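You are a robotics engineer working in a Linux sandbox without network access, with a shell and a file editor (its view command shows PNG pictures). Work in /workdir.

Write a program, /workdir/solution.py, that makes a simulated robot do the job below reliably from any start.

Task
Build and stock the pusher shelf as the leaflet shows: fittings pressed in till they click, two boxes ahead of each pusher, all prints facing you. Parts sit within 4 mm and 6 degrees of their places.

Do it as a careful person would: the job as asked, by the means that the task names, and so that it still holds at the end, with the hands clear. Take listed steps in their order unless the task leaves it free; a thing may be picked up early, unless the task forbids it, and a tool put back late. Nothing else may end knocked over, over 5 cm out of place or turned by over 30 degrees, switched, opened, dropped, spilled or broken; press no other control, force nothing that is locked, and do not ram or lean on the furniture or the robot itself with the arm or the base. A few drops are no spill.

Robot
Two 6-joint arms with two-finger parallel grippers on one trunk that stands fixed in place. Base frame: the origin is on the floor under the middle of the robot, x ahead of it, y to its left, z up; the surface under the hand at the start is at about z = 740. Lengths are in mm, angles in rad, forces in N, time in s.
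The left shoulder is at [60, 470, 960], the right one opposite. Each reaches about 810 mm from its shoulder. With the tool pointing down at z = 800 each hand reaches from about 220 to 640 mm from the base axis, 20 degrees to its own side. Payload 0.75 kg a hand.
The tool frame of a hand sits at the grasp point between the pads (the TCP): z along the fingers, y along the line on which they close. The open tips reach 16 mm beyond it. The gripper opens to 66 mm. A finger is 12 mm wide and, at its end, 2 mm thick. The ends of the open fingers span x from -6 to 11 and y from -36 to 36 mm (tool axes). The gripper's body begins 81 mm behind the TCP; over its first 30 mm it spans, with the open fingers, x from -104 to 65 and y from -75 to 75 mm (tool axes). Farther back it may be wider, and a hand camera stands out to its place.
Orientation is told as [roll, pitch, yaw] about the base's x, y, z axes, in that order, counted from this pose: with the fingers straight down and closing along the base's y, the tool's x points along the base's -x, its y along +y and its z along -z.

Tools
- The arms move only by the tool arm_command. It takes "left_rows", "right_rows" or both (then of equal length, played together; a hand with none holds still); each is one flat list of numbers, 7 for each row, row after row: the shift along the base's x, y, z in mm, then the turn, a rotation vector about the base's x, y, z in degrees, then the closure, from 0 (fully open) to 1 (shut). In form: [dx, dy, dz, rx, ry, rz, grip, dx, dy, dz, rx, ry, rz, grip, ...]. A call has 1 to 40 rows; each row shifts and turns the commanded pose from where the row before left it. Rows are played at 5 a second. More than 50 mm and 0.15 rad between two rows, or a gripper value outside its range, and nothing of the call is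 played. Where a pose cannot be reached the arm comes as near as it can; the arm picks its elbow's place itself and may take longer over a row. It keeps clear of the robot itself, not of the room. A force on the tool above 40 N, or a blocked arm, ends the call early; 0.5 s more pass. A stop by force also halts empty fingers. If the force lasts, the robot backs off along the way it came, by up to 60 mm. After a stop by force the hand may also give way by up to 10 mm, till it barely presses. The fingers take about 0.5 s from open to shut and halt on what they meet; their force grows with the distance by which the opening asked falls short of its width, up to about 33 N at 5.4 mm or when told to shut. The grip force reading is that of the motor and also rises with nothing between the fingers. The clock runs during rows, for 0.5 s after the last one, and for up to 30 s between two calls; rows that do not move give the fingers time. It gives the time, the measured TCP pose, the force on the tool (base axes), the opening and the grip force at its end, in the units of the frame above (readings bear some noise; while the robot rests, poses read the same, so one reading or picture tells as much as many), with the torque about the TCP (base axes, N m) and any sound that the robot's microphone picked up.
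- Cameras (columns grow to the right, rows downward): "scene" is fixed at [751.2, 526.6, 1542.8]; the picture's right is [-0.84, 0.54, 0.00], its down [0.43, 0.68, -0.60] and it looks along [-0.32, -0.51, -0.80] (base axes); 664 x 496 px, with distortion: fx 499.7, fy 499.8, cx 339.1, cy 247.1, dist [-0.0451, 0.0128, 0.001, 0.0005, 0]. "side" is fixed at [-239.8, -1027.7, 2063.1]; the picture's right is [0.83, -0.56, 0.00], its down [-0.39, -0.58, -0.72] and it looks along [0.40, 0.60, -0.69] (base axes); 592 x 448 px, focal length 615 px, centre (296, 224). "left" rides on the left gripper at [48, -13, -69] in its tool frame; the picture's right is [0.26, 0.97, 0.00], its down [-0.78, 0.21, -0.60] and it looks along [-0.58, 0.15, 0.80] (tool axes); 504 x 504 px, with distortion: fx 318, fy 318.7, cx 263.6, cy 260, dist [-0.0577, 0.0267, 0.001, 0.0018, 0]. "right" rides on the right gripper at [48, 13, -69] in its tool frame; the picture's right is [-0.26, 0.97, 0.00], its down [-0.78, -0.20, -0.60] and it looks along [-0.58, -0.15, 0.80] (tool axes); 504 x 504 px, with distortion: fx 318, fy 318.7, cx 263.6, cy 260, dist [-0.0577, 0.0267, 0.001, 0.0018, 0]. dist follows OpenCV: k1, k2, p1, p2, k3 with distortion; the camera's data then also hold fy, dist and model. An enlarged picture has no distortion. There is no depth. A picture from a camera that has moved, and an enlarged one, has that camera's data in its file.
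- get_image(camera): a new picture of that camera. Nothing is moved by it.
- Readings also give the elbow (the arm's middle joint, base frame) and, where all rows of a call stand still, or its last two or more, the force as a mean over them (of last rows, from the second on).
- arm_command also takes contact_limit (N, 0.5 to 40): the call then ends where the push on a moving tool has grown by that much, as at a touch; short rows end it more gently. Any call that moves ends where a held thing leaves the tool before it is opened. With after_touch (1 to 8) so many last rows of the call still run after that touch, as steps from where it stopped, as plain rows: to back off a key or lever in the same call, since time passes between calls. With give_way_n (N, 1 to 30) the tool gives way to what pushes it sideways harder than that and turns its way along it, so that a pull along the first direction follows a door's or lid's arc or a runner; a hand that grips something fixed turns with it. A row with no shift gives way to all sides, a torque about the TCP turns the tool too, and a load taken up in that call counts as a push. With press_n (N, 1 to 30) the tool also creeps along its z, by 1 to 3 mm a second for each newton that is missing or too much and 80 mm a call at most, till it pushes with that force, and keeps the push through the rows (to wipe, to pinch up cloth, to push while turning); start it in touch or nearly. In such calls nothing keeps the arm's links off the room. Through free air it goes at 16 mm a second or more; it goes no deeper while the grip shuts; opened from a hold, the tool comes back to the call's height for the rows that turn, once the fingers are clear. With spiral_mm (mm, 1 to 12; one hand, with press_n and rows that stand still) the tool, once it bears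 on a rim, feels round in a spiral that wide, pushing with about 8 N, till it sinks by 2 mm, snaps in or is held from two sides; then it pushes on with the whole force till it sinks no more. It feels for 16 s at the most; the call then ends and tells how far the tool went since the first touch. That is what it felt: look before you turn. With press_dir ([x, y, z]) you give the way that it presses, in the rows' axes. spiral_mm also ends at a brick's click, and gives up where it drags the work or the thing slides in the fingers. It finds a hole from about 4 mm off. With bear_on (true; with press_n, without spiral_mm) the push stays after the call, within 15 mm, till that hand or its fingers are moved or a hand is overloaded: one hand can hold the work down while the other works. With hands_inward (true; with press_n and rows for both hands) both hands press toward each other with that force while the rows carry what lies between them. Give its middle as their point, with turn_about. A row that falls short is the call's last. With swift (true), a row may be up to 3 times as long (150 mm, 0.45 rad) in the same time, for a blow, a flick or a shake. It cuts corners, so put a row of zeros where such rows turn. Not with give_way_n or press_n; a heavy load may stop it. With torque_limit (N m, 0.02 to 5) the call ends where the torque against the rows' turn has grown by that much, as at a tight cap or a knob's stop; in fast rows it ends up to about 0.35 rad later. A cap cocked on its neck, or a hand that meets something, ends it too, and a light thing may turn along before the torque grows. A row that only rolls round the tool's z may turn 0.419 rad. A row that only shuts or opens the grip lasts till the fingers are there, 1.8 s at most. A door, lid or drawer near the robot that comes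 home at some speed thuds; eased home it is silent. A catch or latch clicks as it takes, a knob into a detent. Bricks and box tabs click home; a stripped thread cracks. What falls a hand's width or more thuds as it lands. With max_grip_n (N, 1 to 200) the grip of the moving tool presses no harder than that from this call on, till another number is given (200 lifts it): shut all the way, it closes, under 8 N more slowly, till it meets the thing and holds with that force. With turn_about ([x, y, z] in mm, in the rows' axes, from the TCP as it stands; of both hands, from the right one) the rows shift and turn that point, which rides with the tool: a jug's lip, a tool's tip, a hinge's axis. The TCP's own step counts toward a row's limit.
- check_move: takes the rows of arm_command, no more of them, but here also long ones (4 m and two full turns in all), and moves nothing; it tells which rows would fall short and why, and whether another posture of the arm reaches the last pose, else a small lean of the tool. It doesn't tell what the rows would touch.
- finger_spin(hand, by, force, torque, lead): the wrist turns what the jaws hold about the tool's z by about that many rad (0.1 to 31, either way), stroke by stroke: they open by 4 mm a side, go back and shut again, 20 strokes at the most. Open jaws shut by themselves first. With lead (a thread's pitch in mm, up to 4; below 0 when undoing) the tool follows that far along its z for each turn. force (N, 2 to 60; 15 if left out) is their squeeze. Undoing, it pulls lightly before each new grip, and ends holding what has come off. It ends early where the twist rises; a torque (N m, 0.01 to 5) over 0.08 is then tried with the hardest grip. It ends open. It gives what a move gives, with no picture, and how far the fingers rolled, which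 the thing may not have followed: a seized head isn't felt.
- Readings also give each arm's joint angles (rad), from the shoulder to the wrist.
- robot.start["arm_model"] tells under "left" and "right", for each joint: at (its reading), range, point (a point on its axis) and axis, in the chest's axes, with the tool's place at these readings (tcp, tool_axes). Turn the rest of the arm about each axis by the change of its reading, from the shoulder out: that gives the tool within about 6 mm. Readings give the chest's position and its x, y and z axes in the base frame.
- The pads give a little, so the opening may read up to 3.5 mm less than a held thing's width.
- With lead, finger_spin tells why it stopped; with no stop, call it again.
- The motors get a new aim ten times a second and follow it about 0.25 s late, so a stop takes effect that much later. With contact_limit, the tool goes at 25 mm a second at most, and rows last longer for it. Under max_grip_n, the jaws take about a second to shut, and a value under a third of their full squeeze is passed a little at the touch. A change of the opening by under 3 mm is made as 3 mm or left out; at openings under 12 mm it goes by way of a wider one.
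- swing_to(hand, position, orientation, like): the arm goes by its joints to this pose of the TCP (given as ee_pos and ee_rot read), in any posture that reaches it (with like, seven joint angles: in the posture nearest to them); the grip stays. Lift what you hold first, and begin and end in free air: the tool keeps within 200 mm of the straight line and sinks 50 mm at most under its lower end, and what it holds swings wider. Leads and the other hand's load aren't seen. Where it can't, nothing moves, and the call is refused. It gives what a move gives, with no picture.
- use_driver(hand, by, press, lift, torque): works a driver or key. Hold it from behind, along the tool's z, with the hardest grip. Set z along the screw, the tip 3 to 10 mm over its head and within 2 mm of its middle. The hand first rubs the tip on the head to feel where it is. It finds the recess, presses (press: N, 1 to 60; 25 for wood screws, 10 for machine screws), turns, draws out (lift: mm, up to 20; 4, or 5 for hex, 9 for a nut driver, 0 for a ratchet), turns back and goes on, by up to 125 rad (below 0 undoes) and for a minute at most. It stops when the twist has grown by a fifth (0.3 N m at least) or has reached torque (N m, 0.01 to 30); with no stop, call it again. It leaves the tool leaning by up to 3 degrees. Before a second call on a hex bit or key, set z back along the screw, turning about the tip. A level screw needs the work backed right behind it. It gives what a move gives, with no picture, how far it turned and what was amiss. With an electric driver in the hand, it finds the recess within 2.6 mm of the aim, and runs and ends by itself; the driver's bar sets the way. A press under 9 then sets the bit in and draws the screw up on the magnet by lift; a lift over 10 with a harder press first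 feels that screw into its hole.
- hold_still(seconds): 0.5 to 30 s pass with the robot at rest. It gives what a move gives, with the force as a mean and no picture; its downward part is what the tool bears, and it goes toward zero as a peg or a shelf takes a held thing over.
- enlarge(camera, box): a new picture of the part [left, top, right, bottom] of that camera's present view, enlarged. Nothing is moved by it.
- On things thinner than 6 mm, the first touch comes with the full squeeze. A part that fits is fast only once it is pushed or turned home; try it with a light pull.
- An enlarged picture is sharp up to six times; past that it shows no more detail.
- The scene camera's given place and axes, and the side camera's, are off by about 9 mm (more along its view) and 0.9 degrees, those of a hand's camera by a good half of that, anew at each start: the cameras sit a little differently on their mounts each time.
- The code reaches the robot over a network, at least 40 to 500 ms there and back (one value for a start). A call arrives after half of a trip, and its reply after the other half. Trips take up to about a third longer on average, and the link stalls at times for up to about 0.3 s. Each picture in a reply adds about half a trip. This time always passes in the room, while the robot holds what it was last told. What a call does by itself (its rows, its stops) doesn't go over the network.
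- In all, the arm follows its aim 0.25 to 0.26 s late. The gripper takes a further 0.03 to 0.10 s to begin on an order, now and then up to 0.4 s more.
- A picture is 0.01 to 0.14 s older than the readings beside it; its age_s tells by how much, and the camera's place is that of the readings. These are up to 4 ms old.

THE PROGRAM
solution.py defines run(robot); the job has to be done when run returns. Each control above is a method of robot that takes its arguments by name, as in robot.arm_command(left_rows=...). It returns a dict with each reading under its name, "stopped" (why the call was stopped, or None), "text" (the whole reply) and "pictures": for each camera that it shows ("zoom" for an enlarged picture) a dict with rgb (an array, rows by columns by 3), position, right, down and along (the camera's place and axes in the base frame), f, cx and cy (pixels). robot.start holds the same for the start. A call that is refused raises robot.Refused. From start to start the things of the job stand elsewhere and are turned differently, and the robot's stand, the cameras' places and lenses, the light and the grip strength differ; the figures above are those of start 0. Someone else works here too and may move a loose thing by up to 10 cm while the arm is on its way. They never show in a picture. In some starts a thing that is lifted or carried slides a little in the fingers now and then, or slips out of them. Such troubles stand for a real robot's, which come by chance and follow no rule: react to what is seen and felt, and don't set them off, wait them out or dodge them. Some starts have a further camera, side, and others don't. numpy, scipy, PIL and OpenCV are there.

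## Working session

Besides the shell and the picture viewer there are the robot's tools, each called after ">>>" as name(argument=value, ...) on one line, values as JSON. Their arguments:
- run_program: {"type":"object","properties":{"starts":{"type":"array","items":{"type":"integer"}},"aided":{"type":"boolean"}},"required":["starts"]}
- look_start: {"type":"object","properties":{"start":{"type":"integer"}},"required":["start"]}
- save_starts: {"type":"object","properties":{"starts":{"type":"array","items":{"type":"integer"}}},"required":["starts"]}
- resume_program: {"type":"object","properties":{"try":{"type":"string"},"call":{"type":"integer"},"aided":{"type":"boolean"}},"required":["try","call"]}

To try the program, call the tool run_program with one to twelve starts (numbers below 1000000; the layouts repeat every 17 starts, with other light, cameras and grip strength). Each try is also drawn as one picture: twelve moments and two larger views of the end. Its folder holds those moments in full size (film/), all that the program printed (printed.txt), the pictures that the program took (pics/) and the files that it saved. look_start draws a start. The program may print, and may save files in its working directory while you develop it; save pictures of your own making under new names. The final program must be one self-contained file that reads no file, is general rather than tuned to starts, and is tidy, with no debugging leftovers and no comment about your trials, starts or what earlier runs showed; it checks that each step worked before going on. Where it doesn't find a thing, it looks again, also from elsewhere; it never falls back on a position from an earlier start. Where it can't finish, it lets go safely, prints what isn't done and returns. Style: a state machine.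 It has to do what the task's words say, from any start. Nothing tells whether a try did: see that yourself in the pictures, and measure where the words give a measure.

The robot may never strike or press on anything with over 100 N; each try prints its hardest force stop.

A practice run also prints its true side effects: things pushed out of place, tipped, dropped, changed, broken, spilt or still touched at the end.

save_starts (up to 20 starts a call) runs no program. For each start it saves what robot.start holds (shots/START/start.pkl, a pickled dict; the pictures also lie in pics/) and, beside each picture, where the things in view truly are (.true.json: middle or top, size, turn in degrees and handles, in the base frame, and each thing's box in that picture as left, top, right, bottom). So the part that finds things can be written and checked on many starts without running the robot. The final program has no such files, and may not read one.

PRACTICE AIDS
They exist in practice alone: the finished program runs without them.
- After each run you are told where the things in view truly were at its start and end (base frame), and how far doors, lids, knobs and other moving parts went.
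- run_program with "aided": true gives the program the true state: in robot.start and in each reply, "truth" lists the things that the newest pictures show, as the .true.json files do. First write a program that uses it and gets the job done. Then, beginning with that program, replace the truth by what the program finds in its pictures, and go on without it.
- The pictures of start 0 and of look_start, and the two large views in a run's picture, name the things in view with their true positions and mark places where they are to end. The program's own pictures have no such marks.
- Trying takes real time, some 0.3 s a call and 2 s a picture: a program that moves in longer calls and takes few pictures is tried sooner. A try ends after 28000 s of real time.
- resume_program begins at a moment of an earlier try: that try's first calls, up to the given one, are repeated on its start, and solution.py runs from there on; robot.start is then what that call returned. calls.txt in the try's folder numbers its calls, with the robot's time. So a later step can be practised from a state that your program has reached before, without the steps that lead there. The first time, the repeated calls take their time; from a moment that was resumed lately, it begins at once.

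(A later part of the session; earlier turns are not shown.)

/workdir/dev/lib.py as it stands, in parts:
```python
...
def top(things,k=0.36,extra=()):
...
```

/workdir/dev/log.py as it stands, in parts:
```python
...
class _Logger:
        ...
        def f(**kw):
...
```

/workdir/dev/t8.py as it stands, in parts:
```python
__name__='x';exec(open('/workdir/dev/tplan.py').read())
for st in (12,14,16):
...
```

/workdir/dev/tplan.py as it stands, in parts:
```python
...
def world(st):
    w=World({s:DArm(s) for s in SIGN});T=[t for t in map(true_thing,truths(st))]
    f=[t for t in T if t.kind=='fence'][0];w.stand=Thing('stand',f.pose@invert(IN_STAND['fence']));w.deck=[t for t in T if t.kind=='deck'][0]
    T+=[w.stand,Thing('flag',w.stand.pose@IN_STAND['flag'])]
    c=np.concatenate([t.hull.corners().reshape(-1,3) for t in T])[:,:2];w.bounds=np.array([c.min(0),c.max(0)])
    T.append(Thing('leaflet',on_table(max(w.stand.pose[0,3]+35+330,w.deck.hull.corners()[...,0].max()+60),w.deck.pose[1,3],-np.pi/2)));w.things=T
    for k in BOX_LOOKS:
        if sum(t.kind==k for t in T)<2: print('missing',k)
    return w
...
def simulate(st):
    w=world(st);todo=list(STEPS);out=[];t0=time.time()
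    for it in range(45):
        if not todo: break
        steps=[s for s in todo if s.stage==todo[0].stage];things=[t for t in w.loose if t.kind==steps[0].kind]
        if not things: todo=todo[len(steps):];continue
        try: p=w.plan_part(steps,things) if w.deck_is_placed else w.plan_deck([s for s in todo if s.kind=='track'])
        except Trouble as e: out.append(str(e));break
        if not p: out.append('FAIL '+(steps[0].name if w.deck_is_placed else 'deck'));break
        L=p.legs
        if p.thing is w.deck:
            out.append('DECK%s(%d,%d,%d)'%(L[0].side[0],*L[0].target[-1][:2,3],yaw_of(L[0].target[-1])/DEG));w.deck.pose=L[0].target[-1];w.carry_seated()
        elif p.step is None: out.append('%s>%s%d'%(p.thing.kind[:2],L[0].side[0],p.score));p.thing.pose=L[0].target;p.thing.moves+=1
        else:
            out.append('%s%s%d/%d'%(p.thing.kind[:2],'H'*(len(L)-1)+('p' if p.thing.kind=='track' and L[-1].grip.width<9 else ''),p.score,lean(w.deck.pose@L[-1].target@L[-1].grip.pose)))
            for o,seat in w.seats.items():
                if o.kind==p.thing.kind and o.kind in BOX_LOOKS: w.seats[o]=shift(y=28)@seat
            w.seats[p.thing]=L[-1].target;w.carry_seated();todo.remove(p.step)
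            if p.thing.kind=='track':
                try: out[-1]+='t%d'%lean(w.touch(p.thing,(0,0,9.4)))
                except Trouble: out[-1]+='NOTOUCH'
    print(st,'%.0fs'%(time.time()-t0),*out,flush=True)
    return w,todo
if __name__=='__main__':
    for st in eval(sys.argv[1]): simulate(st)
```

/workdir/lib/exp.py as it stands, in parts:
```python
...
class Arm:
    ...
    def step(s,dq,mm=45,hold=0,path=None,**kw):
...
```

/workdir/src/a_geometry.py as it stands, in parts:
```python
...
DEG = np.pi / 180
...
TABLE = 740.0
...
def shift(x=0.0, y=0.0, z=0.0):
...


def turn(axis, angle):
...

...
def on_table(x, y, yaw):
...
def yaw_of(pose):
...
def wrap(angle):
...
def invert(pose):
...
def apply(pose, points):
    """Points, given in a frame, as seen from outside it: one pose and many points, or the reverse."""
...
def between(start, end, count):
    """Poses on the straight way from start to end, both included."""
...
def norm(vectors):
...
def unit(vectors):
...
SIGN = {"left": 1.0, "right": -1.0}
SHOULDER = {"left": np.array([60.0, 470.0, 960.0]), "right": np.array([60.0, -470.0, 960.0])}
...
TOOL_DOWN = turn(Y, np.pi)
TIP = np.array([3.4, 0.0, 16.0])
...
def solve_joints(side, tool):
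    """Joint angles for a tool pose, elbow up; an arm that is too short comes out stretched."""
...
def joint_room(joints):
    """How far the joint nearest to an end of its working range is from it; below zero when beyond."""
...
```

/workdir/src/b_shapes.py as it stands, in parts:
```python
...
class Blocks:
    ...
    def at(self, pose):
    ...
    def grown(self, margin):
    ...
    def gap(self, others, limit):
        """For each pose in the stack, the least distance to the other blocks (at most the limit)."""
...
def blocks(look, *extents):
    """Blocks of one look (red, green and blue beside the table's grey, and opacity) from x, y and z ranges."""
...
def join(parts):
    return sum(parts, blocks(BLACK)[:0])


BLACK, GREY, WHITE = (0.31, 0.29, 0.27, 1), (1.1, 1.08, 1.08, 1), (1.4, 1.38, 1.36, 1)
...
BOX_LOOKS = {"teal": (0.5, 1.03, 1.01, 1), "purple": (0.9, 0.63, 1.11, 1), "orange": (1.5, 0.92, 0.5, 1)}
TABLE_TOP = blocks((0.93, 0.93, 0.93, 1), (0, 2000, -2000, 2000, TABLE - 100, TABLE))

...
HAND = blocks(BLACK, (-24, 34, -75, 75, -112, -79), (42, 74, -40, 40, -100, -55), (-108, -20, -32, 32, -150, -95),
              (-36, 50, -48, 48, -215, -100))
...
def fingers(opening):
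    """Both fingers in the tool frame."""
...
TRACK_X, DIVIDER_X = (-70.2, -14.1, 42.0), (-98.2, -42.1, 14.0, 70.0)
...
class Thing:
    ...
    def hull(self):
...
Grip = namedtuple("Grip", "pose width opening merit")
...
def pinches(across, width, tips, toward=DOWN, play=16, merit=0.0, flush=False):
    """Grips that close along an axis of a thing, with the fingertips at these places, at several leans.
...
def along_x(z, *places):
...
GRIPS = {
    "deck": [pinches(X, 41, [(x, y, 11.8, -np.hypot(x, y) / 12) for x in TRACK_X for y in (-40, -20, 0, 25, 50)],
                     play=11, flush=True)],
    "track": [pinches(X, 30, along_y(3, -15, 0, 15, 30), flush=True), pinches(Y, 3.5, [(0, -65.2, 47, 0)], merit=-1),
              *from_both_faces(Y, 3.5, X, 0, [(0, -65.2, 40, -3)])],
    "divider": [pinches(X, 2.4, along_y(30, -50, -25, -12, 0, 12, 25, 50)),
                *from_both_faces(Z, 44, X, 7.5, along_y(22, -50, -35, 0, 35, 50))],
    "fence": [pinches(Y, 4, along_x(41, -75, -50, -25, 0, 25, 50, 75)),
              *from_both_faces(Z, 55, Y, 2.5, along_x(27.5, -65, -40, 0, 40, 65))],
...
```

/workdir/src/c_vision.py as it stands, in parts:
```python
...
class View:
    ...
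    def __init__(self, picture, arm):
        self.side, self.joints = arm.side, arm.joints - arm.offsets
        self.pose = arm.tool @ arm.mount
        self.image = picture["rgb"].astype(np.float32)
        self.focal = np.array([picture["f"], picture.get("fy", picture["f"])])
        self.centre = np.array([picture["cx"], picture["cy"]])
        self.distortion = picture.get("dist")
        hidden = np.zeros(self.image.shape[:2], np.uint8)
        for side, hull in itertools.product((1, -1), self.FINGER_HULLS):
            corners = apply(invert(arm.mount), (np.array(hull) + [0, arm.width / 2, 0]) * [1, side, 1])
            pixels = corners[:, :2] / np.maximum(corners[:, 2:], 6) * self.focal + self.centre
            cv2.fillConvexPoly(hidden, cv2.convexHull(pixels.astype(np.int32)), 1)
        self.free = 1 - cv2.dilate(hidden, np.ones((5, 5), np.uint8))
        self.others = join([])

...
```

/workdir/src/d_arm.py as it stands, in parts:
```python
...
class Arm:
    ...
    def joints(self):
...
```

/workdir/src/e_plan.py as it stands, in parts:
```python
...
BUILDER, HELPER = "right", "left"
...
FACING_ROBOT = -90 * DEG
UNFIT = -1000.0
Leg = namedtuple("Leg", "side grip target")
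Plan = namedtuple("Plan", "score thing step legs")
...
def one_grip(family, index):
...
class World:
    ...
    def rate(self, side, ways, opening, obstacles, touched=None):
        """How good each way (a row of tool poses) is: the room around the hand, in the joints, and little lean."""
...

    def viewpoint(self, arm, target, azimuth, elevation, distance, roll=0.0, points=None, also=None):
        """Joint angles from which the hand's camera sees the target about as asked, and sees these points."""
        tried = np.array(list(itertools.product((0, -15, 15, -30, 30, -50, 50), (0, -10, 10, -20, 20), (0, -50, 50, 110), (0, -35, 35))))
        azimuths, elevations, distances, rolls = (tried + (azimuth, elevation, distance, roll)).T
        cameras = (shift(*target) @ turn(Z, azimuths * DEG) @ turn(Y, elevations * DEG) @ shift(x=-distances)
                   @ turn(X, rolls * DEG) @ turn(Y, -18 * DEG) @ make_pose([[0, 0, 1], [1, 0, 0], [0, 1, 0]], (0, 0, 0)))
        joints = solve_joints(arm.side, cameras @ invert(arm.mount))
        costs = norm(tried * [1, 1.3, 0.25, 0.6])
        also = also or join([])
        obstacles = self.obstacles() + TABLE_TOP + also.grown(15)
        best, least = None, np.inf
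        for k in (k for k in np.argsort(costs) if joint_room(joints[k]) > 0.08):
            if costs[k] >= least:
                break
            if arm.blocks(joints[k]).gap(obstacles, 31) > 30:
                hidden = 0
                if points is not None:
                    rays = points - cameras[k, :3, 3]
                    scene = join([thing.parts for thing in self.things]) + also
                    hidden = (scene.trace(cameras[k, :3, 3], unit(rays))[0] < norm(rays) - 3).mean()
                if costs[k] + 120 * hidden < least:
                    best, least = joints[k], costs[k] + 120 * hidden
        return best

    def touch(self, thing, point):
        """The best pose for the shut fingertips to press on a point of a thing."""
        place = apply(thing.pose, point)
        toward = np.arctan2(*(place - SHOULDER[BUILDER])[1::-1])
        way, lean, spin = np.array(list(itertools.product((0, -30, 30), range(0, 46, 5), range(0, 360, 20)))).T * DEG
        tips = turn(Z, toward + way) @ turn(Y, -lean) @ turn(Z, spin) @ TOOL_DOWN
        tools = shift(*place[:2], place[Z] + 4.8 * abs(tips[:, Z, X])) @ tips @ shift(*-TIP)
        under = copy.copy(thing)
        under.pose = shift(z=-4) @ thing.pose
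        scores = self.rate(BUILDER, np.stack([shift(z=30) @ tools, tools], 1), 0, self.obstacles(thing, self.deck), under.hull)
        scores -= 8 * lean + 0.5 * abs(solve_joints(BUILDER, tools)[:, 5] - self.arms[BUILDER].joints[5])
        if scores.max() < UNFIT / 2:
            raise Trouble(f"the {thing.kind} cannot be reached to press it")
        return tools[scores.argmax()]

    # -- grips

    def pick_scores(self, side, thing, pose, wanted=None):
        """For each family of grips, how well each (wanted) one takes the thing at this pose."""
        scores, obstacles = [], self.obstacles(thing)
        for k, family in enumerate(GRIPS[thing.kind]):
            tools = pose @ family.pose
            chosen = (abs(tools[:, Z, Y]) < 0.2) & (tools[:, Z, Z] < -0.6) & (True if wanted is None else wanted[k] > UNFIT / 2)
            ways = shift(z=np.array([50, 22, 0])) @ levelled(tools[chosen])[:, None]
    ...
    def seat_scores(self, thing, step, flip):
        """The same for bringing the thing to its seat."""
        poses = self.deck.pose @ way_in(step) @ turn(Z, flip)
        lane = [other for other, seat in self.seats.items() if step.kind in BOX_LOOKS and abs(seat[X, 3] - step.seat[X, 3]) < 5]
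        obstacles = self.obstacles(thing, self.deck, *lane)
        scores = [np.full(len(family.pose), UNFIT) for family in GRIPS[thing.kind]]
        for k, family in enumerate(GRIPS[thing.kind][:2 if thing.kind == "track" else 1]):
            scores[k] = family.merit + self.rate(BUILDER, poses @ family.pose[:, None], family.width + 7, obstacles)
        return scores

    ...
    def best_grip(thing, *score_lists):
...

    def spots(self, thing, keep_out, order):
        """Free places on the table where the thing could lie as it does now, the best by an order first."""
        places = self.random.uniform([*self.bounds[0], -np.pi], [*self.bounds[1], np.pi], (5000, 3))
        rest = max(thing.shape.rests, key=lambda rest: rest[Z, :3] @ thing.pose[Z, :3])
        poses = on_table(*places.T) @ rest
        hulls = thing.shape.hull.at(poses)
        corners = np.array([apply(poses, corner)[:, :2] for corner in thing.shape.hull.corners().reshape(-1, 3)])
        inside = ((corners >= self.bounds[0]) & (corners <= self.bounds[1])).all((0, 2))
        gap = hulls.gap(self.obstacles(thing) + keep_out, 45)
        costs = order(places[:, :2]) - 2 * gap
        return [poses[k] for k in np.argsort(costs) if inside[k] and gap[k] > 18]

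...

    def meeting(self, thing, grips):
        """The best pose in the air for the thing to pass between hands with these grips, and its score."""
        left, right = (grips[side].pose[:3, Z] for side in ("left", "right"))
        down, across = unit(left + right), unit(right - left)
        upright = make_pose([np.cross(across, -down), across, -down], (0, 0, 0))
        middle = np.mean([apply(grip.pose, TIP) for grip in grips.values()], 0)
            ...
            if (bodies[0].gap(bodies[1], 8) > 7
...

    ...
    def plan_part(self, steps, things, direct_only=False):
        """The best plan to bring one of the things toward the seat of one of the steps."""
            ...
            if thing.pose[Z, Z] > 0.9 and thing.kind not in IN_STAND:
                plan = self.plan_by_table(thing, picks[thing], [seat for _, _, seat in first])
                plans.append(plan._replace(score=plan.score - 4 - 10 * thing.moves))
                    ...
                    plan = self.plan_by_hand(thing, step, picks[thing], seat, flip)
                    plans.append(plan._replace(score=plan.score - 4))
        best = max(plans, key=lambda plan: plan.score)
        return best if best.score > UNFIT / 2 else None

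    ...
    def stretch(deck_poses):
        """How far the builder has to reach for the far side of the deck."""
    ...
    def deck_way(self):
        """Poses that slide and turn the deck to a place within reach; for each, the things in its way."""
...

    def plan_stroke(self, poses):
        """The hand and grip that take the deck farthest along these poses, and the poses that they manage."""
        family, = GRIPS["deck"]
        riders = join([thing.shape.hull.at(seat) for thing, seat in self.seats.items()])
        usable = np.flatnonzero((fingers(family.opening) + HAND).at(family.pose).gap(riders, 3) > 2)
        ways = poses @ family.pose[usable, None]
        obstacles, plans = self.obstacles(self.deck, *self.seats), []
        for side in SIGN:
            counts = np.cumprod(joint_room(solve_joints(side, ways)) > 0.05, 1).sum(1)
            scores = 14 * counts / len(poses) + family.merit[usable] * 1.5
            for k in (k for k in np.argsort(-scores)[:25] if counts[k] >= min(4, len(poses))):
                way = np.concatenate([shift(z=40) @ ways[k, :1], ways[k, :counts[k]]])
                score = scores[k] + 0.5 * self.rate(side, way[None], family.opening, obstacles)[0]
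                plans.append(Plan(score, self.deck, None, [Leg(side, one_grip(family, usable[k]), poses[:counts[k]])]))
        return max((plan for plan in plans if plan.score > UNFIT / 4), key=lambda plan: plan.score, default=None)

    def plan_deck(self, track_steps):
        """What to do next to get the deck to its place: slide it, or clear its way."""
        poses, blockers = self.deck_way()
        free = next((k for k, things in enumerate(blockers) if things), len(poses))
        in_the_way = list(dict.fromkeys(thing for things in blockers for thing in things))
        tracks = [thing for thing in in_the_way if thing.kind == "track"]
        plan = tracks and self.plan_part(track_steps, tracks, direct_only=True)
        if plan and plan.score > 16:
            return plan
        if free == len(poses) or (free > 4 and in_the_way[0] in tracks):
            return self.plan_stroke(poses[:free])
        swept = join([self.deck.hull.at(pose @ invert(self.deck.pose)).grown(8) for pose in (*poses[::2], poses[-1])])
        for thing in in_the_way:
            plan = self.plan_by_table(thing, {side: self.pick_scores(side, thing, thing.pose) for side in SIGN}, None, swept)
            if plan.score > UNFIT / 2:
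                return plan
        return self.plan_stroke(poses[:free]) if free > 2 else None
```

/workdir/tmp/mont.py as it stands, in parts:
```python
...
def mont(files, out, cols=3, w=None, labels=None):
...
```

View /workdir/tmp/a.png

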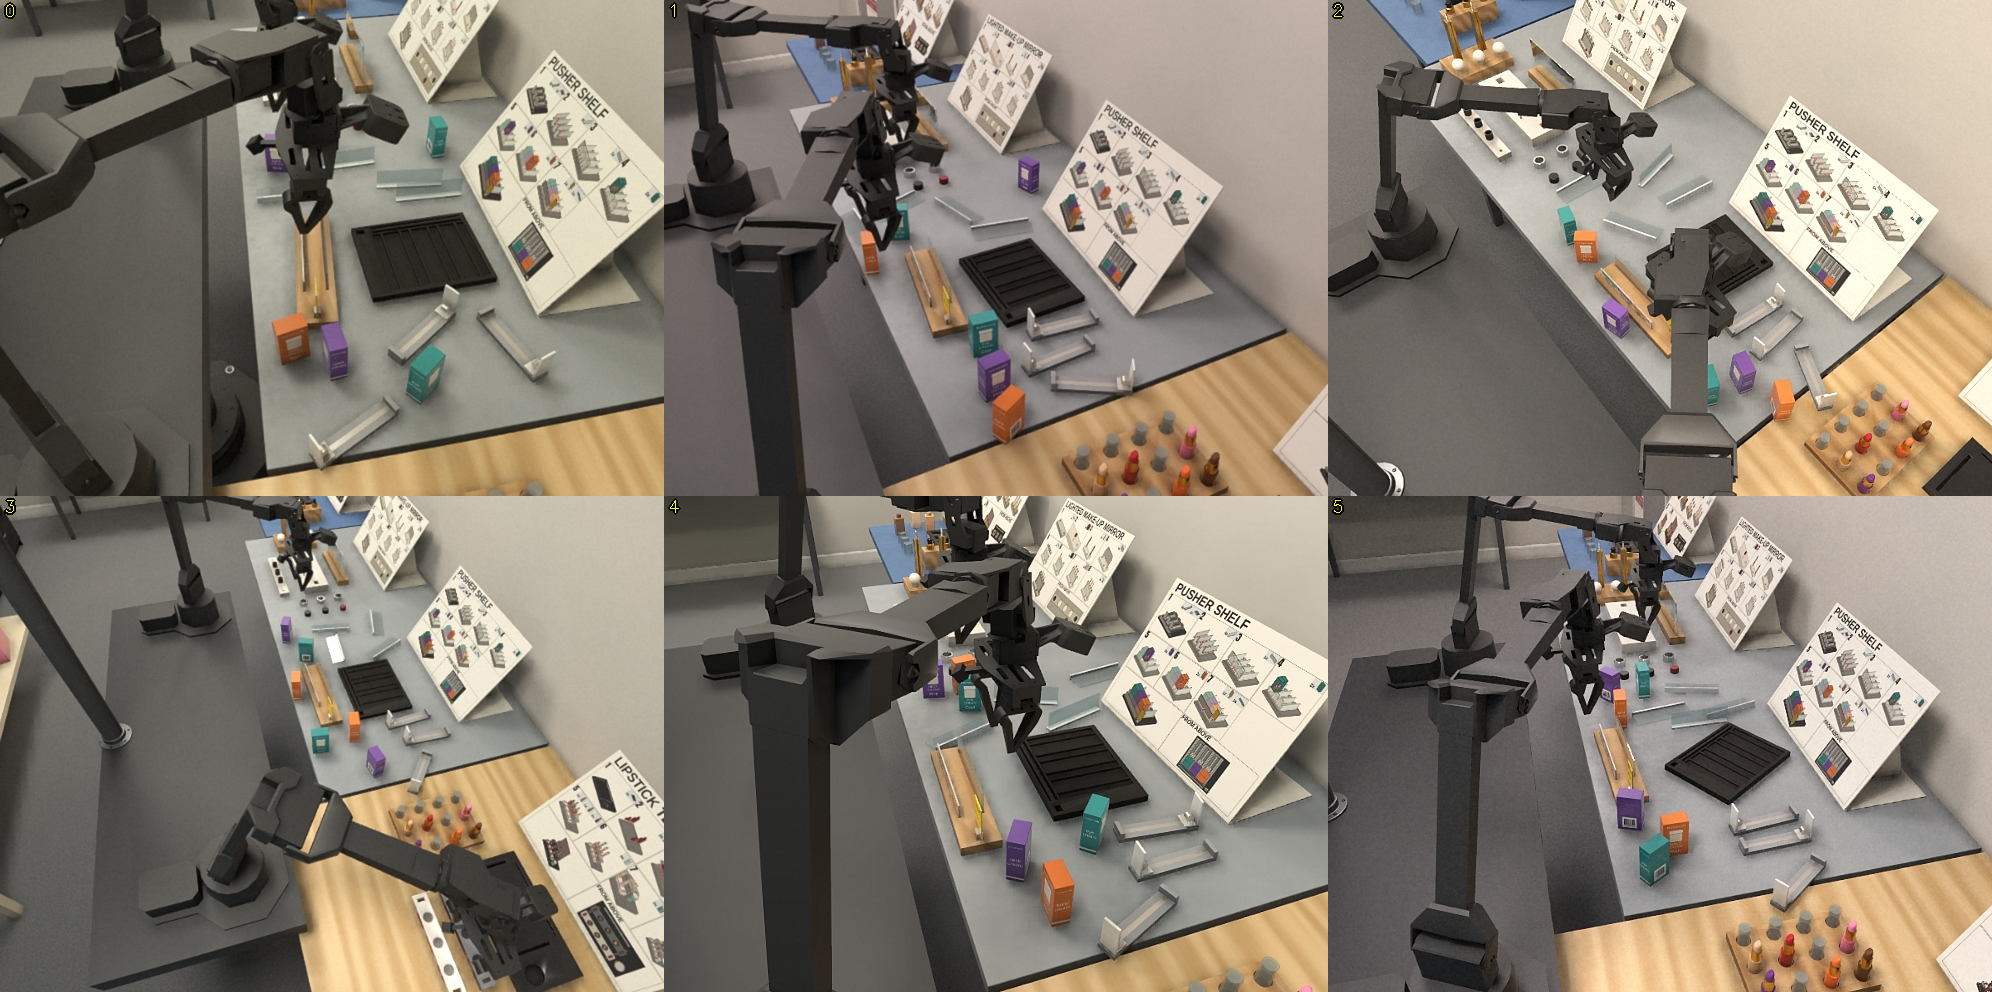

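```bash
cd /workdir
python3 - <<'E'
s=open('src/b_shapes.py').read()
s=s.replace("""                     play=11, flush=True)],
""","""                     play=11, flush=True),
             pinches(X, 36.5, [(95.8, y, 11.8, -5 - abs(y) / 12) for y in (-10, 10, 30)], play=11, flush=True)],
""")
s=s.replace("along_x(41, -75, -50, -25, 0, 25, 50, 75)","along_x(41, -80, -56, 0, 56, 80)")
open('src/b_shapes.py','w').write(s)

s=open('src/e_plan.py').read()
s=s.replace("""        lane = [other for other, seat in self.seats.items() if step.kind in BOX_LOOKS and abs(seat[X, 3] - step.seat[X, 3]) < 5]
        obstacles = self.obstacles(thing, self.deck, *lane)
""","""        yielding = [other for other, seat in self.seats.items() if (step.kind, other.kind) == ("fence", "track")
                    or step.kind in BOX_LOOKS and abs(seat[X, 3] - step.seat[X, 3]) < 5]
        obstacles = self.obstacles(thing, self.deck, *yielding)
""")
a=s.index("    def touch(");b=s.index("    # -- grips")
s=s[:a]+'''    def touch(self, side, thing, point, slide=(0, 0, 0)):
        """The best grip, with its merit, for the shut fingertips to press on a point of a thing and slide it."""
        place = apply(thing.pose, point)
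        toward = np.arctan2(*(place - SHOULDER[side])[1::-1])
        way, lean, spin = np.array(list(itertools.product((0, -30, 30), range(0, 51, 5), range(0, 360, 20)))).T * DEG
        tips = turn(Z, toward + way) @ turn(Y, -lean) @ turn(Z, spin) @ TOOL_DOWN
        tools = shift(*place[:2], place[Z] + 4.8 * abs(tips[:, Z, X])) @ tips @ shift(*-TIP)
        under = thing.shape.hull.at(shift(z=-4) @ thing.pose)
        scores = self.rate(side, np.stack([shift(z=30) @ tools, tools], 1), 0, self.obstacles(thing, self.deck), under)
        scores += np.minimum(self.rate(side, shift(*slide) @ tools[:, None], 0, self.obstacles(thing, self.deck)), 0)
        scores -= 8 * lean + 0.5 * abs(solve_joints(side, tools)[:, 5] - self.arms[side].joints[5])
        return Grip(invert(thing.pose) @ tools[scores.argmax()], 0, 0, scores.max())

'''+s[b:]
a=s.index("    def spots(");b=s.index("    def meeting(")
s=s[:a]+'''    def spots(self, thing, obstacles, sides):
        """Free places within these arms' reach where the thing could lie as it does now, the best first."""
        places = self.random.uniform(*self.bounds, (12000, 2))
        reaches = np.array([norm(places - SHOULDER[side][:2]) for side in sides])
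        yaws = self.random.integers(0, 4, len(places)) * np.pi / 2 + self.random.choice([0, 0, 0, -0.3, 0.3, 0.75], len(places))
        poses = on_table(*places.T, yaws) @ max(thing.shape.rests, key=lambda rest: rest[Z, :3] @ thing.pose[Z, :3])
        corners = np.array([apply(poses, corner)[:, :2] for corner in thing.shape.hull.corners().reshape(-1, 3)])
        inside = ((corners >= self.bounds[0]) & (corners <= self.bounds[1])).all((0, 2)) & (reaches.max(0) < 700)
        gaps = thing.shape.hull.at(poses[inside]).gap(obstacles, 30)
        costs = np.maximum(reaches, 540).sum(0)[inside] + 0.1 * norm(places[inside] - thing.pose[:2, 3]) - 3 * gaps
        return [poses[inside][k] for k in np.argsort(costs)[:1500] if gaps[k] > 11]

    def plan_by_table(self, thing, seats=None, keep_out=NOTHING):
        """Puts the thing down where the builder can take it for its seat; without seats, just out of the way."""
        best = Plan(UNFIT, thing, None, [])
        for side in SIGN:
            picks = self.pick_scores(side, thing, thing.pose)
            if max(map(np.max, picks)) < UNFIT / 2:
                continue
            tested = 0
            for pose in self.spots(thing, self.obstacles(thing) + keep_out, (side, BUILDER if seats else side))[:400]:
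                score, grip = self.best_grip(thing, picks, self.pick_scores(side, thing, pose, picks))
                if seats and score > best.score:
                    score = min(score, max(self.best_grip(thing, seat, self.pick_scores(BUILDER, thing, pose, seat))[0] for seat in seats))
                if score > best.score:
                    best = Plan(score, thing, None, [Leg(side, grip, pose)])
                tested += best.score > UNFIT / 2
                if tested > 50:
                    break
        return best

    def plan_drag(self, thing):
        """Draws a flat thing with a fingertip to where a hand can take it."""
        best = Plan(UNFIT, thing, None, [])
        middle = thing.shape.hull.poses[-1, :3, 3] + thing.shape.hull.halves[-1] * np.round(thing.pose[Z, :3])
        for side, bearing, length in itertools.product(SIGN, np.arange(0, 360, 20) * DEG, (50, 90, 130, 170)):
            slide = length * np.array([np.cos(bearing), np.sin(bearing), 0])
            poses = between(thing.pose, shift(*slide) @ thing.pose, 8)
            gaps = thing.shape.hull.at(poses).gap(self.obstacles(thing), 25)
            score = max(map(np.max, self.pick_scores(side, thing, poses[-1]))) + 0.3 * gaps[2:].min() - length / 40
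            if score > best.score and gaps.min() > min(8, gaps[0] - 1):
                grip = self.touch(side, thing, middle, slide)
                if grip.merit > UNFIT / 2:
                    best = Plan(score, thing, None, [Leg(side, grip, poses)])
        return best

'''+s[b:]
s=s.replace("self.plan_by_table(thing, picks[thing], [seat for _, _, seat in first])","self.plan_by_table(thing, [seat for _, _, seat in first])")
s=s.replace("""        best = max(plans, key=lambda plan: plan.score)
        return best if""","""        if seats and not direct_only and max(plan.score for plan in plans) < UNFIT / 2:
            plans += [self.plan_drag(thing) for thing in things if thing.hull.corners()[..., Z].max() < TABLE + 20]
        best = max(plans, key=lambda plan: plan.score)
        return best if""")
s=s.replace("points=None, also=None):","points=None, also=NOTHING):").replace("        also = also or join([])\n","")
a=s.index("    def plan_stroke(")
s=s[:a]+'''    def plan_stroke(self, poses):
        """The hand and grip that take the deck farthest along these poses, and the poses that they manage."""
        riders = join([thing.shape.hull.at(seat) for thing, seat in self.seats.items()])
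        obstacles, plans = self.obstacles(self.deck, *self.seats), []
        for side, family in itertools.product(SIGN, GRIPS["deck"]):
            usable = np.flatnonzero((fingers(family.opening) + HAND).at(family.pose).gap(riders, 3) > 2)
            ways = poses @ family.pose[usable, None]
            counts = np.cumprod(joint_room(solve_joints(side, ways)) > 0.05, 1).sum(1)
            levers = apply(ways[:, 0], TIP)[:, :2] - poses[0, :2, 3]
            travel = unit(poses[np.maximum(counts - 1, 0), :2, 3] - poses[0, :2, 3])
            askew = abs(levers[:, X] * travel[:, Y] - levers[:, Y] * travel[:, X])
            scores = 14 * counts / len(poses) + family.merit[usable] - askew / 8
            for k in (k for k in np.argsort(-scores)[:25] if counts[k] >= min(4, len(poses))):
                way = np.concatenate([shift(z=40) @ ways[k, :1], ways[k, :counts[k]]])
                score = scores[k] + 0.5 * self.rate(side, way[None], family.opening, obstacles)[0]
                plans.append(Plan(score, self.deck, None, [Leg(side, one_grip(family, usable[k]), poses[:counts[k]])]))
        return max((plan for plan in plans if plan.score > UNFIT / 4), key=lambda plan: plan.score, default=None)

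    def plan_clearing(self, things, keep_out):
        """Takes one of the things out of a zone, or else takes away a box that fills its only place."""
        boxes = [thing for thing in self.loose if thing.kind in BOX_LOOKS]
        for thing in things:
            plan = self.plan_by_table(thing, keep_out=keep_out)
            if plan.score > UNFIT / 2:
                return plan
        for thing, box in itertools.product(things, boxes):
            if box is not thing and box.moves < 2:
                without = copy.copy(self)
                without.things = [other for other in self.things if other is not box]
                wish = without.plan_by_table(thing, keep_out=keep_out)
                if wish.score > UNFIT / 2:
                    places = [thing.shape.hull.at(pose).grown(15) for pose in (thing.pose, wish.legs[0].target)]
                    plan = self.plan_by_table(box, keep_out=keep_out + join(places))
                    if plan.score > UNFIT / 2:
                        return plan
        return None

    def plan_deck(self, track_steps):
        """What to do next to get the deck to its place: slide it, or clear its way."""
        poses, blockers = self.deck_way()
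        free = next((k for k, things in enumerate(blockers) if things), len(poses))
        if free == len(poses):
            return self.plan_stroke(poses)
        in_the_way = list(dict.fromkeys(thing for things in blockers for thing in things))
        tracks = [thing for thing in in_the_way if thing.kind == "track"]
        squared = abs(wrap(yaw_of(poses[0]) - FACING_ROBOT)) < 6 * DEG
        seating = self.plan_part(track_steps, tracks, direct_only=True) if tracks and squared else None
        if seating and seating.score > 25:
            return seating
        swept = join([self.deck.shape.hull.at(pose).grown(4) for pose in (*poses[::2], poses[-1])])
        return self.plan_clearing(in_the_way, swept) or free > 4 and self.plan_stroke(poses[:free - 1]) or seating
'''
open('src/e_plan.py','w').write(s)
s=open('src/b_shapes.py').read()
s=s.replace("    return sum(parts, blocks(BLACK)[:0])","    return sum(parts, NOTHING)").replace("TABLE_TOP = blocks(","NOTHING = blocks(BLACK)\nTABLE_TOP = blocks(")
open('src/b_shapes.py','w').write(s)
s=open('src/c_vision.py').read()
s=s.replace("join([])","NOTHING")
open('src/c_vision.py','w').write(s)
s=open('dev/tplan.py').read()
s=s.replace("""                try: out[-1]+='t%d'%lean(w.touch(p.thing,(0,0,9.4)))
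                except Trouble: out[-1]+='NOTOUCH'
""","""                g=w.touch(BUILDER,p.thing,(0,0,9.4));out[-1]+='t%d'%lean(p.thing.pose@g.pose) if g.merit>-500 else 'NOTOUCH'
""")
s=s.replace("        elif p.step is None:","        elif L[0].grip.width==0: out.append('DRAG%s%d'%(L[0].side[0],lean(p.thing.pose@L[0].grip.pose)));p.thing.pose=L[0].target[-1]\n        elif p.step is None:")
s=s.replace("'DECK%s(%d,%d,%d)'%(L[0].side[0],","'DECK%s(%d,%d,%d)'%(L[0].side[0]+'R'*(L[0].grip.width<40)+str(lean(L[0].grip.pose)),")
s=s.replace("np.array([c.min(0),c.max(0)])","np.array([c.min(0)-[0,15],c.max(0)])")
s=s.replace("    for st in eval(sys.argv[1]): simulate(st)","    import multiprocessing as mp\n    def f(st): return top(simulate(st)[0].things)\n    S=list(eval(sys.argv[1]));mont(mp.Pool(2).map(f,S,1),'/workdir/tmp/a.png',4,labels=list(map(str,S)))")
open('dev/tplan.py','w').write(s)
E
export OMP_NUM_THREADS=1 OPENBLAS_NUM_THREADS=1; time python3 dev/tplan.py "range(17)" | sort -n
```

```text
0 6s tr>r27 te>r34 DECKr0(476,-75,-90) tr33/0t5 trp32/0t10 trp25/0t20 di>l18 di28/15 diH18/30 diH19/30 DRAGl40 diH13/0 fe34/0 te29/8 te>l23 te27/15 pu34/0 pu>l23 pu27/15 or34/0 or>l23 or27/15 st25/0 fl26/0
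1 9s tr>r28 or>r30 tr>r21 te>r34 tr>r32 DECKl15(501,24,-88) DECKr23(500,-105,-90) tr33/0t5 trp32/0t10 tr>l15 trp29/0t20 di>l19 di33/0 diH18/23 diH22/23 DRAGl25 diH22/15 fe17/23 te30/8 te>l26 te30/8 pu34/0 pu>l30 pu34/0 or34/0 or>l27 or34/0 stH10/45 fl24/0
2 6s tr>r34 tr>r26 DECKrR0(564,-88,-94) DECKr0(524,-120,-90) trp32/0t15 trp32/0t5 trp29/8t20 diH19/30 di>l24 di34/0 di>l22 di31/8 di>l15 di26/30 fe34/0 te29/8 te>l16 te28/8 pu34/0 pu>l30 pu34/0 or34/0 or>l30 or34/0 st25/0 fl26/0
3 7s tr>r33 DECKl23(527,8,-90) DECKr23(488,-90,-90) tr33/0t5 trp32/0t10 trp28/15t20 di>l18 di29/15 diH15/23 diH22/23 diH24/0 fe29/15 te>l26 te30/8 te>r26 te30/8 pu34/0 pu>l29 pu33/0 or34/0 or>l30 or34/0 st21/0 fl26/0
4 4s trp30/0t20 tr>r28 DECKr15(560,-165,-89) trp32/0t10 trp29/8t20 di>l20 di33/0 diH20/30 di>l23 di31/8 diH14/23 fe32/0 te29/8 te>l25 te29/8 pu34/0 pu>l30 pu34/0 or34/0 or>l30 or34/0 st25/0 fl26/0
5 4s tr>r27 tr>r32 or>r30 tr>r32 FAIL deck
6 5s tr>r31 tr>r32 tr>r34 DECKrR15(548,-150,-90) trp32/0t15 trp32/0t10 trp29/8t20 di>l20 di33/0 di>l20 di31/8 diH19/30 diH16/30 fe24/23 te29/8 te>l24 te28/15 pu34/0 pu>l24 pu28/15 or34/0 or>l26 or30/8 st15/0 fl26/0
7 8s tr>r34 tr>r28 pu>r34 DECKl0(488,60,-85) DECKl30(440,-45,-90) tr33/0t0 trp32/0t10 trp28/8t20 diH14/38 diH21/15 diH23/0 diH21/0 fe28/15 te29/8 te>l25 te29/8 pu34/0 pu>l30 pu34/0 or34/0 or>l30 or34/0 st16/0 fl26/0
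8 9s tr>r23 tr>r32 or>r34 pu>l34 tr>r32 FAIL deck
9 4s tr>r23 tr>r26 tr>r31 DECKl38(560,28,-90) DECKrR38(582,-183,-90) trp32/0t10 trp32/0t15 trp22/15t20 diH19/30 diH22/23 diH17/15 DRAGl20 diH22/8 fe18/15 te28/15 te>l24 te28/15 pu34/0 pu>l30 pu34/0 or34/0 or25/23 stH12/45 fl25/0
10 10s tr>r28 pu>r34 tr>r32 DECKr30(512,-60,-85) DECKr0(488,-90,-89) tr32/0t5 trp32/0t10 trp29/8t20 diH18/30 diH21/15 diH23/0 DRAGl20 diH24/0 fe33/0 te30/8 te>l20 te24/23 pu34/0 pu>l20 pu24/23 or34/0 or>l21 or25/15 st25/0 fl26/0
11 6s tr>r34 tr>r33 DECKl30(536,-15,-90) DECKr15(500,-105,-90) tr33/0t5 trp32/0t10 trp28/0t20 diH19/23 di>l24 di32/0 diH22/15 diH19/15 fe27/15 te28/15 te>l26 te30/8 pu34/0 pu>l30 pu34/0 or34/0 or>l30 or34/0 st17/0 fl26/0
12 5s tr>r32 tr>r34 DECKrR8(536,-45,-99) DECKr8(500,-105,-90) tr32/0t5 trp32/0t10 trp28/0t20 diH19/23 diH16/15 diH23/0 diH20/0 fe22/23 te30/8 te>l19 te23/23 pu34/0 pu>l20 pu24/23 or34/0 or>l22 or34/0 st13/0 fl26/0
13 4s te>r34 tr>r24 DECKrR8(476,-75,-90) trp32/0t10 trp32/0t5 trp27/8t20 diH15/30 di>l24 di31/8 di>l24 di32/8 diH15/23 fe31/8 te29/8 te>l20 te24/23 pu34/0 pu>l20 pu24/23 or34/0 or>l20 or24/23 st23/0 fl26/0
14 12s tr>r27 tr>r32 te>r34 tr>r24 DECKl30(599,34,-146) FAIL deck
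15 5s pu>r34 tr>r31 tr>r29 tr>r32 DECKl30(545,15,-94) DECKrR15(536,-135,-90) trp32/0t15 trp32/0t10 trp26/0t20 diH19/30 di>l23 di32/8 diH22/23 di>l25 di29/15 fe25/23 te29/8 te>l20 te24/23 pu34/0 pu>l19 pu23/23 or34/0 or>l20 or24/23 st15/0 fl26/0
16 4s trp29/8t20 tr>r27 DECKr15(488,-90,-89) trp26/8t10 tr>r22 trp27/0t20 di>l18 di31/8 di>l18 di32/8 diH18/30 diH22/23 fe28/15 te30/8 te>l21 te25/15 pu34/0 pu>l20 pu24/23 or34/0 or>l21 or25/15 st19/0 fl26/0
real	0m56.060s
user	1m36.547s
sys	0m11.237s
```

```bash
cd /workdir; cat > dev/t8.py <<'E'
__name__='x';exec(open('/workdir/dev/tplan.py').read())
ims=[];lab=[]
for st in eval(sys.argv[1]):
    w,todo=simulate(st)
    poses,bl=w.deck_way();free=next((k for k,t in enumerate(bl) if t),len(poses))
    print('   n',len(poses),'free',free,'end',poses[-1][:2,3],[t.kind for t in dict.fromkeys(t for b in bl for t in b)],'stroke',w.plan_stroke(poses) is not None, 'stretch',w.stretch(w.deck.pose))
    ims.append(top(w.things,0.55,[w.deck.shape.hull.at(p) for p in poses[::-5]]));lab.append(str(st))
mont(ims,'tmp/a.png',3,labels=lab)
E
python3 dev/t8.py 5,8,14
```

```text
5 3s tr>r27 tr>r32 or>r30 tr>r32 FAIL deck
   n 21 free 21 end [ 572. -180.] [] stroke False stretch 806.1056488550695
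8 9s tr>r23 tr>r32 or>r34 pu>l34 tr>r32 FAIL deck
   n 46 free 46 end [ 596. -210.] [] stroke False stretch 682.544700512555
14 12s tr>r27 tr>r32 te>r34 tr>r24 DECKl30(599,34,-146) FAIL deck
   n 31 free 31 end [ 548. -150.] [] stroke False stretch 837.4362001021448
```

View /workdir/tmp/a.png

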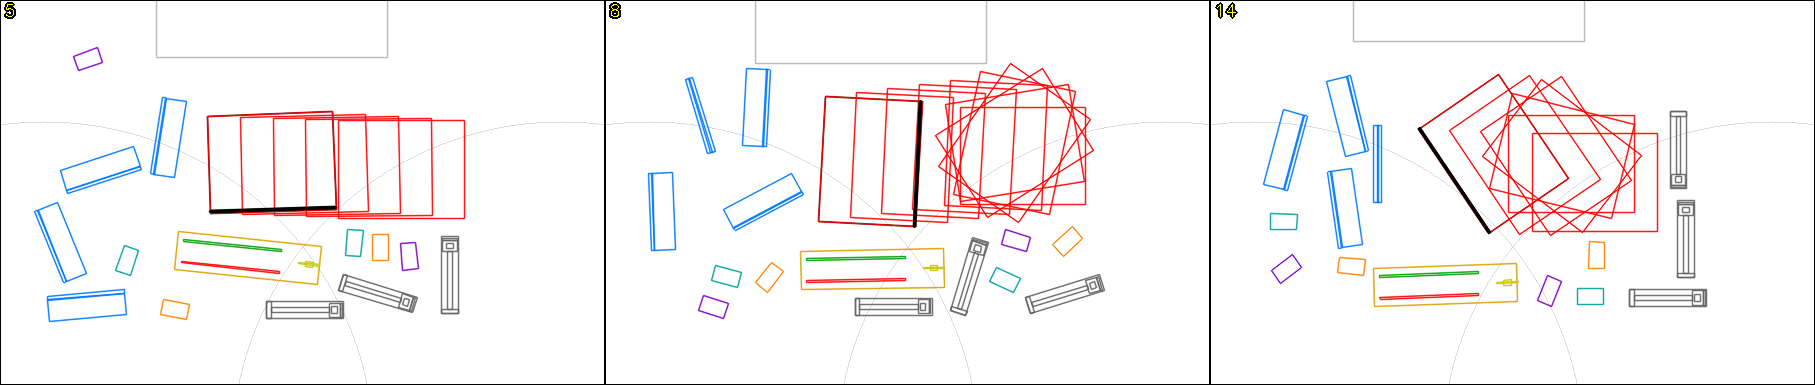

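```bash
cd /workdir; python3 - <<'E'
s=open('src/e_plan.py').read()
a=s.index("            counts = np.cumprod(");b=s.index("    def plan_clearing(")
s=s[:a]+'''            counts = np.cumprod(joint_room(solve_joints(side, ways)) > 0.05, 1).sum(1)
            marks = np.linspace(0, np.maximum(counts - 1, 0), 7, axis=1).astype(int)
            ways, ends = ways[np.arange(len(ways))[:, None], marks], poses[marks[:, -1]]
            levers, travel = apply(ways[:, 0], TIP)[:, :2] - poses[0, :2, 3], unit(ends[:, :2, 3] - poses[0, :2, 3])
            askew = (abs(levers[:, X] * travel[:, Y] - levers[:, Y] * travel[:, X])
                     + 2 * norm(levers) * np.minimum(abs(wrap(yaw_of(ends) - yaw_of(poses[0]))), 0.4))
            scores = 0.5 * self.rate(side, np.concatenate([shift(z=40) @ ways[:, :1], ways], 1), family.opening, obstacles)
            scores += 14 * counts / len(poses) + family.merit[usable] - askew / 8 + UNFIT * (counts < min(4, len(poses)))
            plans += [Plan(scores[k], self.deck, None, [Leg(side, one_grip(family, usable[k]), poses[:counts[k]])])
                      for k in np.flatnonzero(scores > UNFIT / 4)]
        return max(plans, key=lambda plan: plan.score, default=None)

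'''+s[b:]
s=s.replace("plans.append(plan._replace(score=plan.score - 4))","plans.append(plan._replace(score=plan.score - 8))")
open('src/e_plan.py','w').write(s)
E
export OMP_NUM_THREADS=1 OPENBLAS_NUM_THREADS=1; time python3 dev/tplan.py "range(17)" | sort -n | sed 's/ te[0-9][^s]*st/ ... st/'
```

```text
0 5s tr>r27 te>r34 DECKr0(476,-75,-90) tr33/0t5 trp32/0t10 trp25/0t20 di>l18 di28/15 diH14/30 diH15/30 DRAGl40 diH9/0 fe34/0 ... st25/0 fl26/0
1 8s tr>r28 or>r30 tr>r21 te>r34 tr>r32 DECKl15(501,24,-88) DECKr23(500,-105,-90) tr33/0t5 trp32/0t10 tr>l15 trp29/0t20 di>l19 di33/0 diH14/23 diH18/23 DRAGl25 diH18/15 fe17/23 ... st10/8 fl24/0
2 6s tr>r34 tr>r26 DECKrR0(564,-88,-94) DECKr0(524,-120,-90) trp32/0t15 trp32/0t5 trp29/8t20 diH15/30 di>l24 di34/0 di>l22 di31/8 di>l15 di26/30 fe34/0 ... st25/0 fl26/0
3 6s tr>r33 DECKl30(527,8,-90) DECKr23(488,-90,-90) tr33/0t5 trp32/0t10 trp28/15t20 di>l18 di29/15 diH14/30 diH17/15 diH20/0 fe29/15 te>l26 ... st21/0 fl26/0
4 3s trp30/0t20 tr>r28 DECKr15(560,-165,-89) trp32/0t10 trp29/8t20 di>l20 di33/0 diH16/30 di>l23 di31/8 diH10/23 fe32/0 ... st25/0 fl26/0
5 6s tr>r27 tr>r32 or>r30 tr>r32 DECKl23(582,20,-88) DECKrR38(572,-180,-90) trp32/0t15 trp32/0t10 trp29/0t20 diH16/23 diH19/23 diH15/15 diH18/8 fe15/23 ... stH6/30 fl23/0
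6 5s tr>r31 tr>r32 tr>r34 DECKrR15(548,-150,-90) trp32/0t15 trp32/0t10 trp29/8t20 di>l20 di33/0 di>l20 di31/8 diH15/30 diH12/30 fe24/23 ... st15/0 fl26/0
7 7s tr>r34 tr>r28 pu>r34 DECKl0(488,60,-85) DECKl30(440,-45,-90) tr33/0t0 trp32/0t10 trp28/8t20 diH10/38 diH17/15 diH19/0 diH17/0 fe28/15 ... st16/0 fl26/0
8 10s tr>r23 tr>r32 or>r34 pu>l34 tr>r32 DECKl8(590,32,-3) DECKl23(594,-1,-3) FAIL deck
9 4s tr>r23 tr>r26 tr>r31 DECKl38(560,28,-90) DECKrR38(582,-183,-90) trp32/0t10 trp32/0t15 trp22/15t20 diH15/30 diH18/23 diH13/15 DRAGl20 diH18/8 fe18/15 ... st11/8 fl25/0
10 9s tr>r28 pu>r34 tr>r32 DECKl38(512,-60,3) DECKr15(488,-90,-90) tr32/0t5 trp32/0t10 trp29/8t20 diH14/30 diH17/15 diH19/0 DRAGl20 diH20/0 fe33/0 ... st25/0 fl26/0
11 6s tr>r34 tr>r33 DECKl30(536,-15,-90) DECKr15(500,-105,-90) tr33/0t5 trp32/0t10 trp28/0t20 diH15/23 di>l24 di32/0 diH18/15 diH15/15 fe27/15 ... st17/0 fl26/0
12 5s tr>r32 tr>r34 DECKr30(536,-45,-175) DECKrR0(536,-45,-94) DECKr8(500,-105,-90) tr32/0t5 trp32/0t10 trp28/0t20 diH15/23 diH19/23 diH17/8 diH13/15 fe22/23 ... st13/0 fl26/0
13 4s te>r34 tr>r24 DECKrR8(476,-75,-90) trp32/0t10 trp32/0t5 trp27/8t20 di>l16 di32/0 di>l16 di32/8 diH11/30 diH11/23 fe31/8 ... st23/0 fl26/0
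14 15s tr>r27 tr>r32 te>r34 tr>r24 DECKl30(599,34,-146) DECKl45(598,-10,-146) DECKl45(597,-44,-146) FAIL deck
15 5s pu>r34 tr>r31 tr>r29 tr>r32 DECKl30(545,15,-94) DECKrR15(536,-135,-90) trp32/0t15 trp32/0t10 trp26/0t20 diH15/30 di>l23 di32/8 diH18/23 di>l25 di29/15 fe25/23 ... st15/0 fl26/0
16 4s trp29/8t20 tr>r27 DECKr15(488,-90,-89) trp26/8t10 tr>r22 trp27/0t20 di>l18 di31/8 di>l18 di32/8 diH14/30 diH18/23 fe28/15 ... st19/0 fl26/0
real	0m55.925s
user	1m34.436s
sys	0m11.255s
```

```bash
cd /workdir; python3 - <<'E'
s=open('src/b_shapes.py').read()
a=s.index('    "deck": [pinches(');b=s.index('    "track": [pinches(')
s=s[:a]+'''    "deck": [pinches(across, width, [(x, y, 11.8, -np.hypot(x, y) / 12) for x in xs for y in ys], play=11, flush=True)
             for across, width, xs, ys in ((X, 41, TRACK_X, (-40, -20, 0, 25, 50)), (X, 36.5, [95.8], (-20, 5, 30)),
                                           (X, 8.2, [-109.9], (-20, 5, 30)), (Y, 25.7, TRACK_X, [-75.6]), (Y, 9.5, TRACK_X, [83.8]))],
'''+s[b:]
open('src/b_shapes.py','w').write(s)
E
export OMP_NUM_THREADS=1 OPENBLAS_NUM_THREADS=1; sed -i "s/'R'\*(L\[0\].grip.width<40)+str(lean(L\[0\].grip.pose))/'%d:%d'%(L[0].grip.width,lean(L[0].grip.pose))/" dev/tplan.py; time python3 dev/tplan.py "range(17)" | sort -n | sed 's/ di.*fl/ ... fl/'
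```

```text
0 6s tr>r27 te>r34 DECKr41:0(476,-75,-90) tr33/0t5 trp32/0t10 trp25/0t20 ... fl26/0
1 8s tr>r28 or>r30 tr>r21 te>r34 tr>r32 DECKl41:15(501,24,-88) DECKr41:23(500,-105,-90) tr33/0t5 trp32/0t10 tr>l15 trp29/0t20 ... fl24/0
2 6s tr>r34 tr>r26 DECKr41:8(564,-88,-164) DECKr41:8(564,-88,-155) DECKr36:15(524,-120,-90) trp32/0t15 trp32/0t5 trp29/8t20 ... fl26/0
3 6s tr>r33 DECKl41:30(527,8,-90) DECKr41:23(488,-90,-90) tr33/0t5 trp32/0t10 trp28/15t20 ... fl26/0
4 3s trp30/0t20 tr>r28 DECKr41:15(560,-165,-89) trp32/0t10 trp29/8t20 ... fl26/0
5 6s tr>r27 tr>r32 or>r30 tr>r32 DECKl41:23(582,20,-88) DECKl41:45(580,-14,-88) DECKr36:15(572,-180,-90) trp32/0t15 trp32/0t10 trp29/0t20 ... fl23/0
6 5s tr>r31 tr>r32 tr>r34 DECKr36:15(548,-150,-90) trp32/0t15 trp32/0t10 trp29/8t20 ... fl26/0
7 7s tr>r34 tr>r28 pu>r34 DECKl41:0(488,60,-85) DECKl41:30(440,-45,-90) tr33/0t0 trp32/0t10 trp28/8t20 ... fl26/0
8 13s tr>r23 tr>r32 or>r34 pu>l34 tr>r32 DECKl9:15(590,32,-3) DECKl9:30(596,-12,-3) DECKl9:23(600,-46,-3) DECKr25:15(620,-195,-80) DECKr41:15(596,-210,-90) trp32/0t10 trp32/0t15 trp29/0t20 ... fl26/0
9 4s tr>r23 tr>r26 tr>r31 DECKl41:38(560,28,-90) DECKr36:38(582,-183,-90) trp32/0t10 trp32/0t15 trp22/15t20 ... fl25/0
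10 10s tr>r28 pu>r34 tr>r32 DECKl41:38(512,-60,3) DECKr41:15(488,-90,-90) tr32/0t5 trp32/0t10 trp29/8t20 ... fl26/0
11 6s tr>r34 tr>r33 DECKl41:30(536,-15,-90) DECKr41:15(500,-105,-90) tr33/0t5 trp32/0t10 trp28/0t20 ... fl26/0
12 6s tr>r32 tr>r34 DECKr41:30(536,-45,-175) DECKr41:15(536,-45,-156) DECKl41:38(536,-45,-108) DECKr41:15(500,-105,-90) tr32/0t5 trp32/0t10 trp28/0t20 ... fl26/0
13 5s te>r34 tr>r24 DECKr36:8(476,-75,-90) trp32/0t10 trp32/0t5 trp27/8t20 ... fl26/0
14 19s tr>r27 tr>r32 te>r34 tr>r24 DECKl41:30(599,34,-146) DECKl41:45(598,-10,-146) DECKl41:45(597,-44,-146) DECKr9:23(596,-90,-127) DECKr36:15(548,-150,-90) trp32/0t15 trp32/0t10 trp29/8t20 ... fl24/15
15 5s pu>r34 tr>r31 tr>r29 tr>r32 DECKl41:30(545,15,-94) DECKr36:15(536,-135,-90) trp32/0t15 trp32/0t10 trp26/0t20 ... fl26/0
16 4s trp29/8t20 tr>r27 DECKr41:15(488,-90,-89) trp26/8t10 tr>r22 trp27/0t20 ... fl26/0
real	1m3.884s
user	1m45.362s
sys	0m11.511s
```

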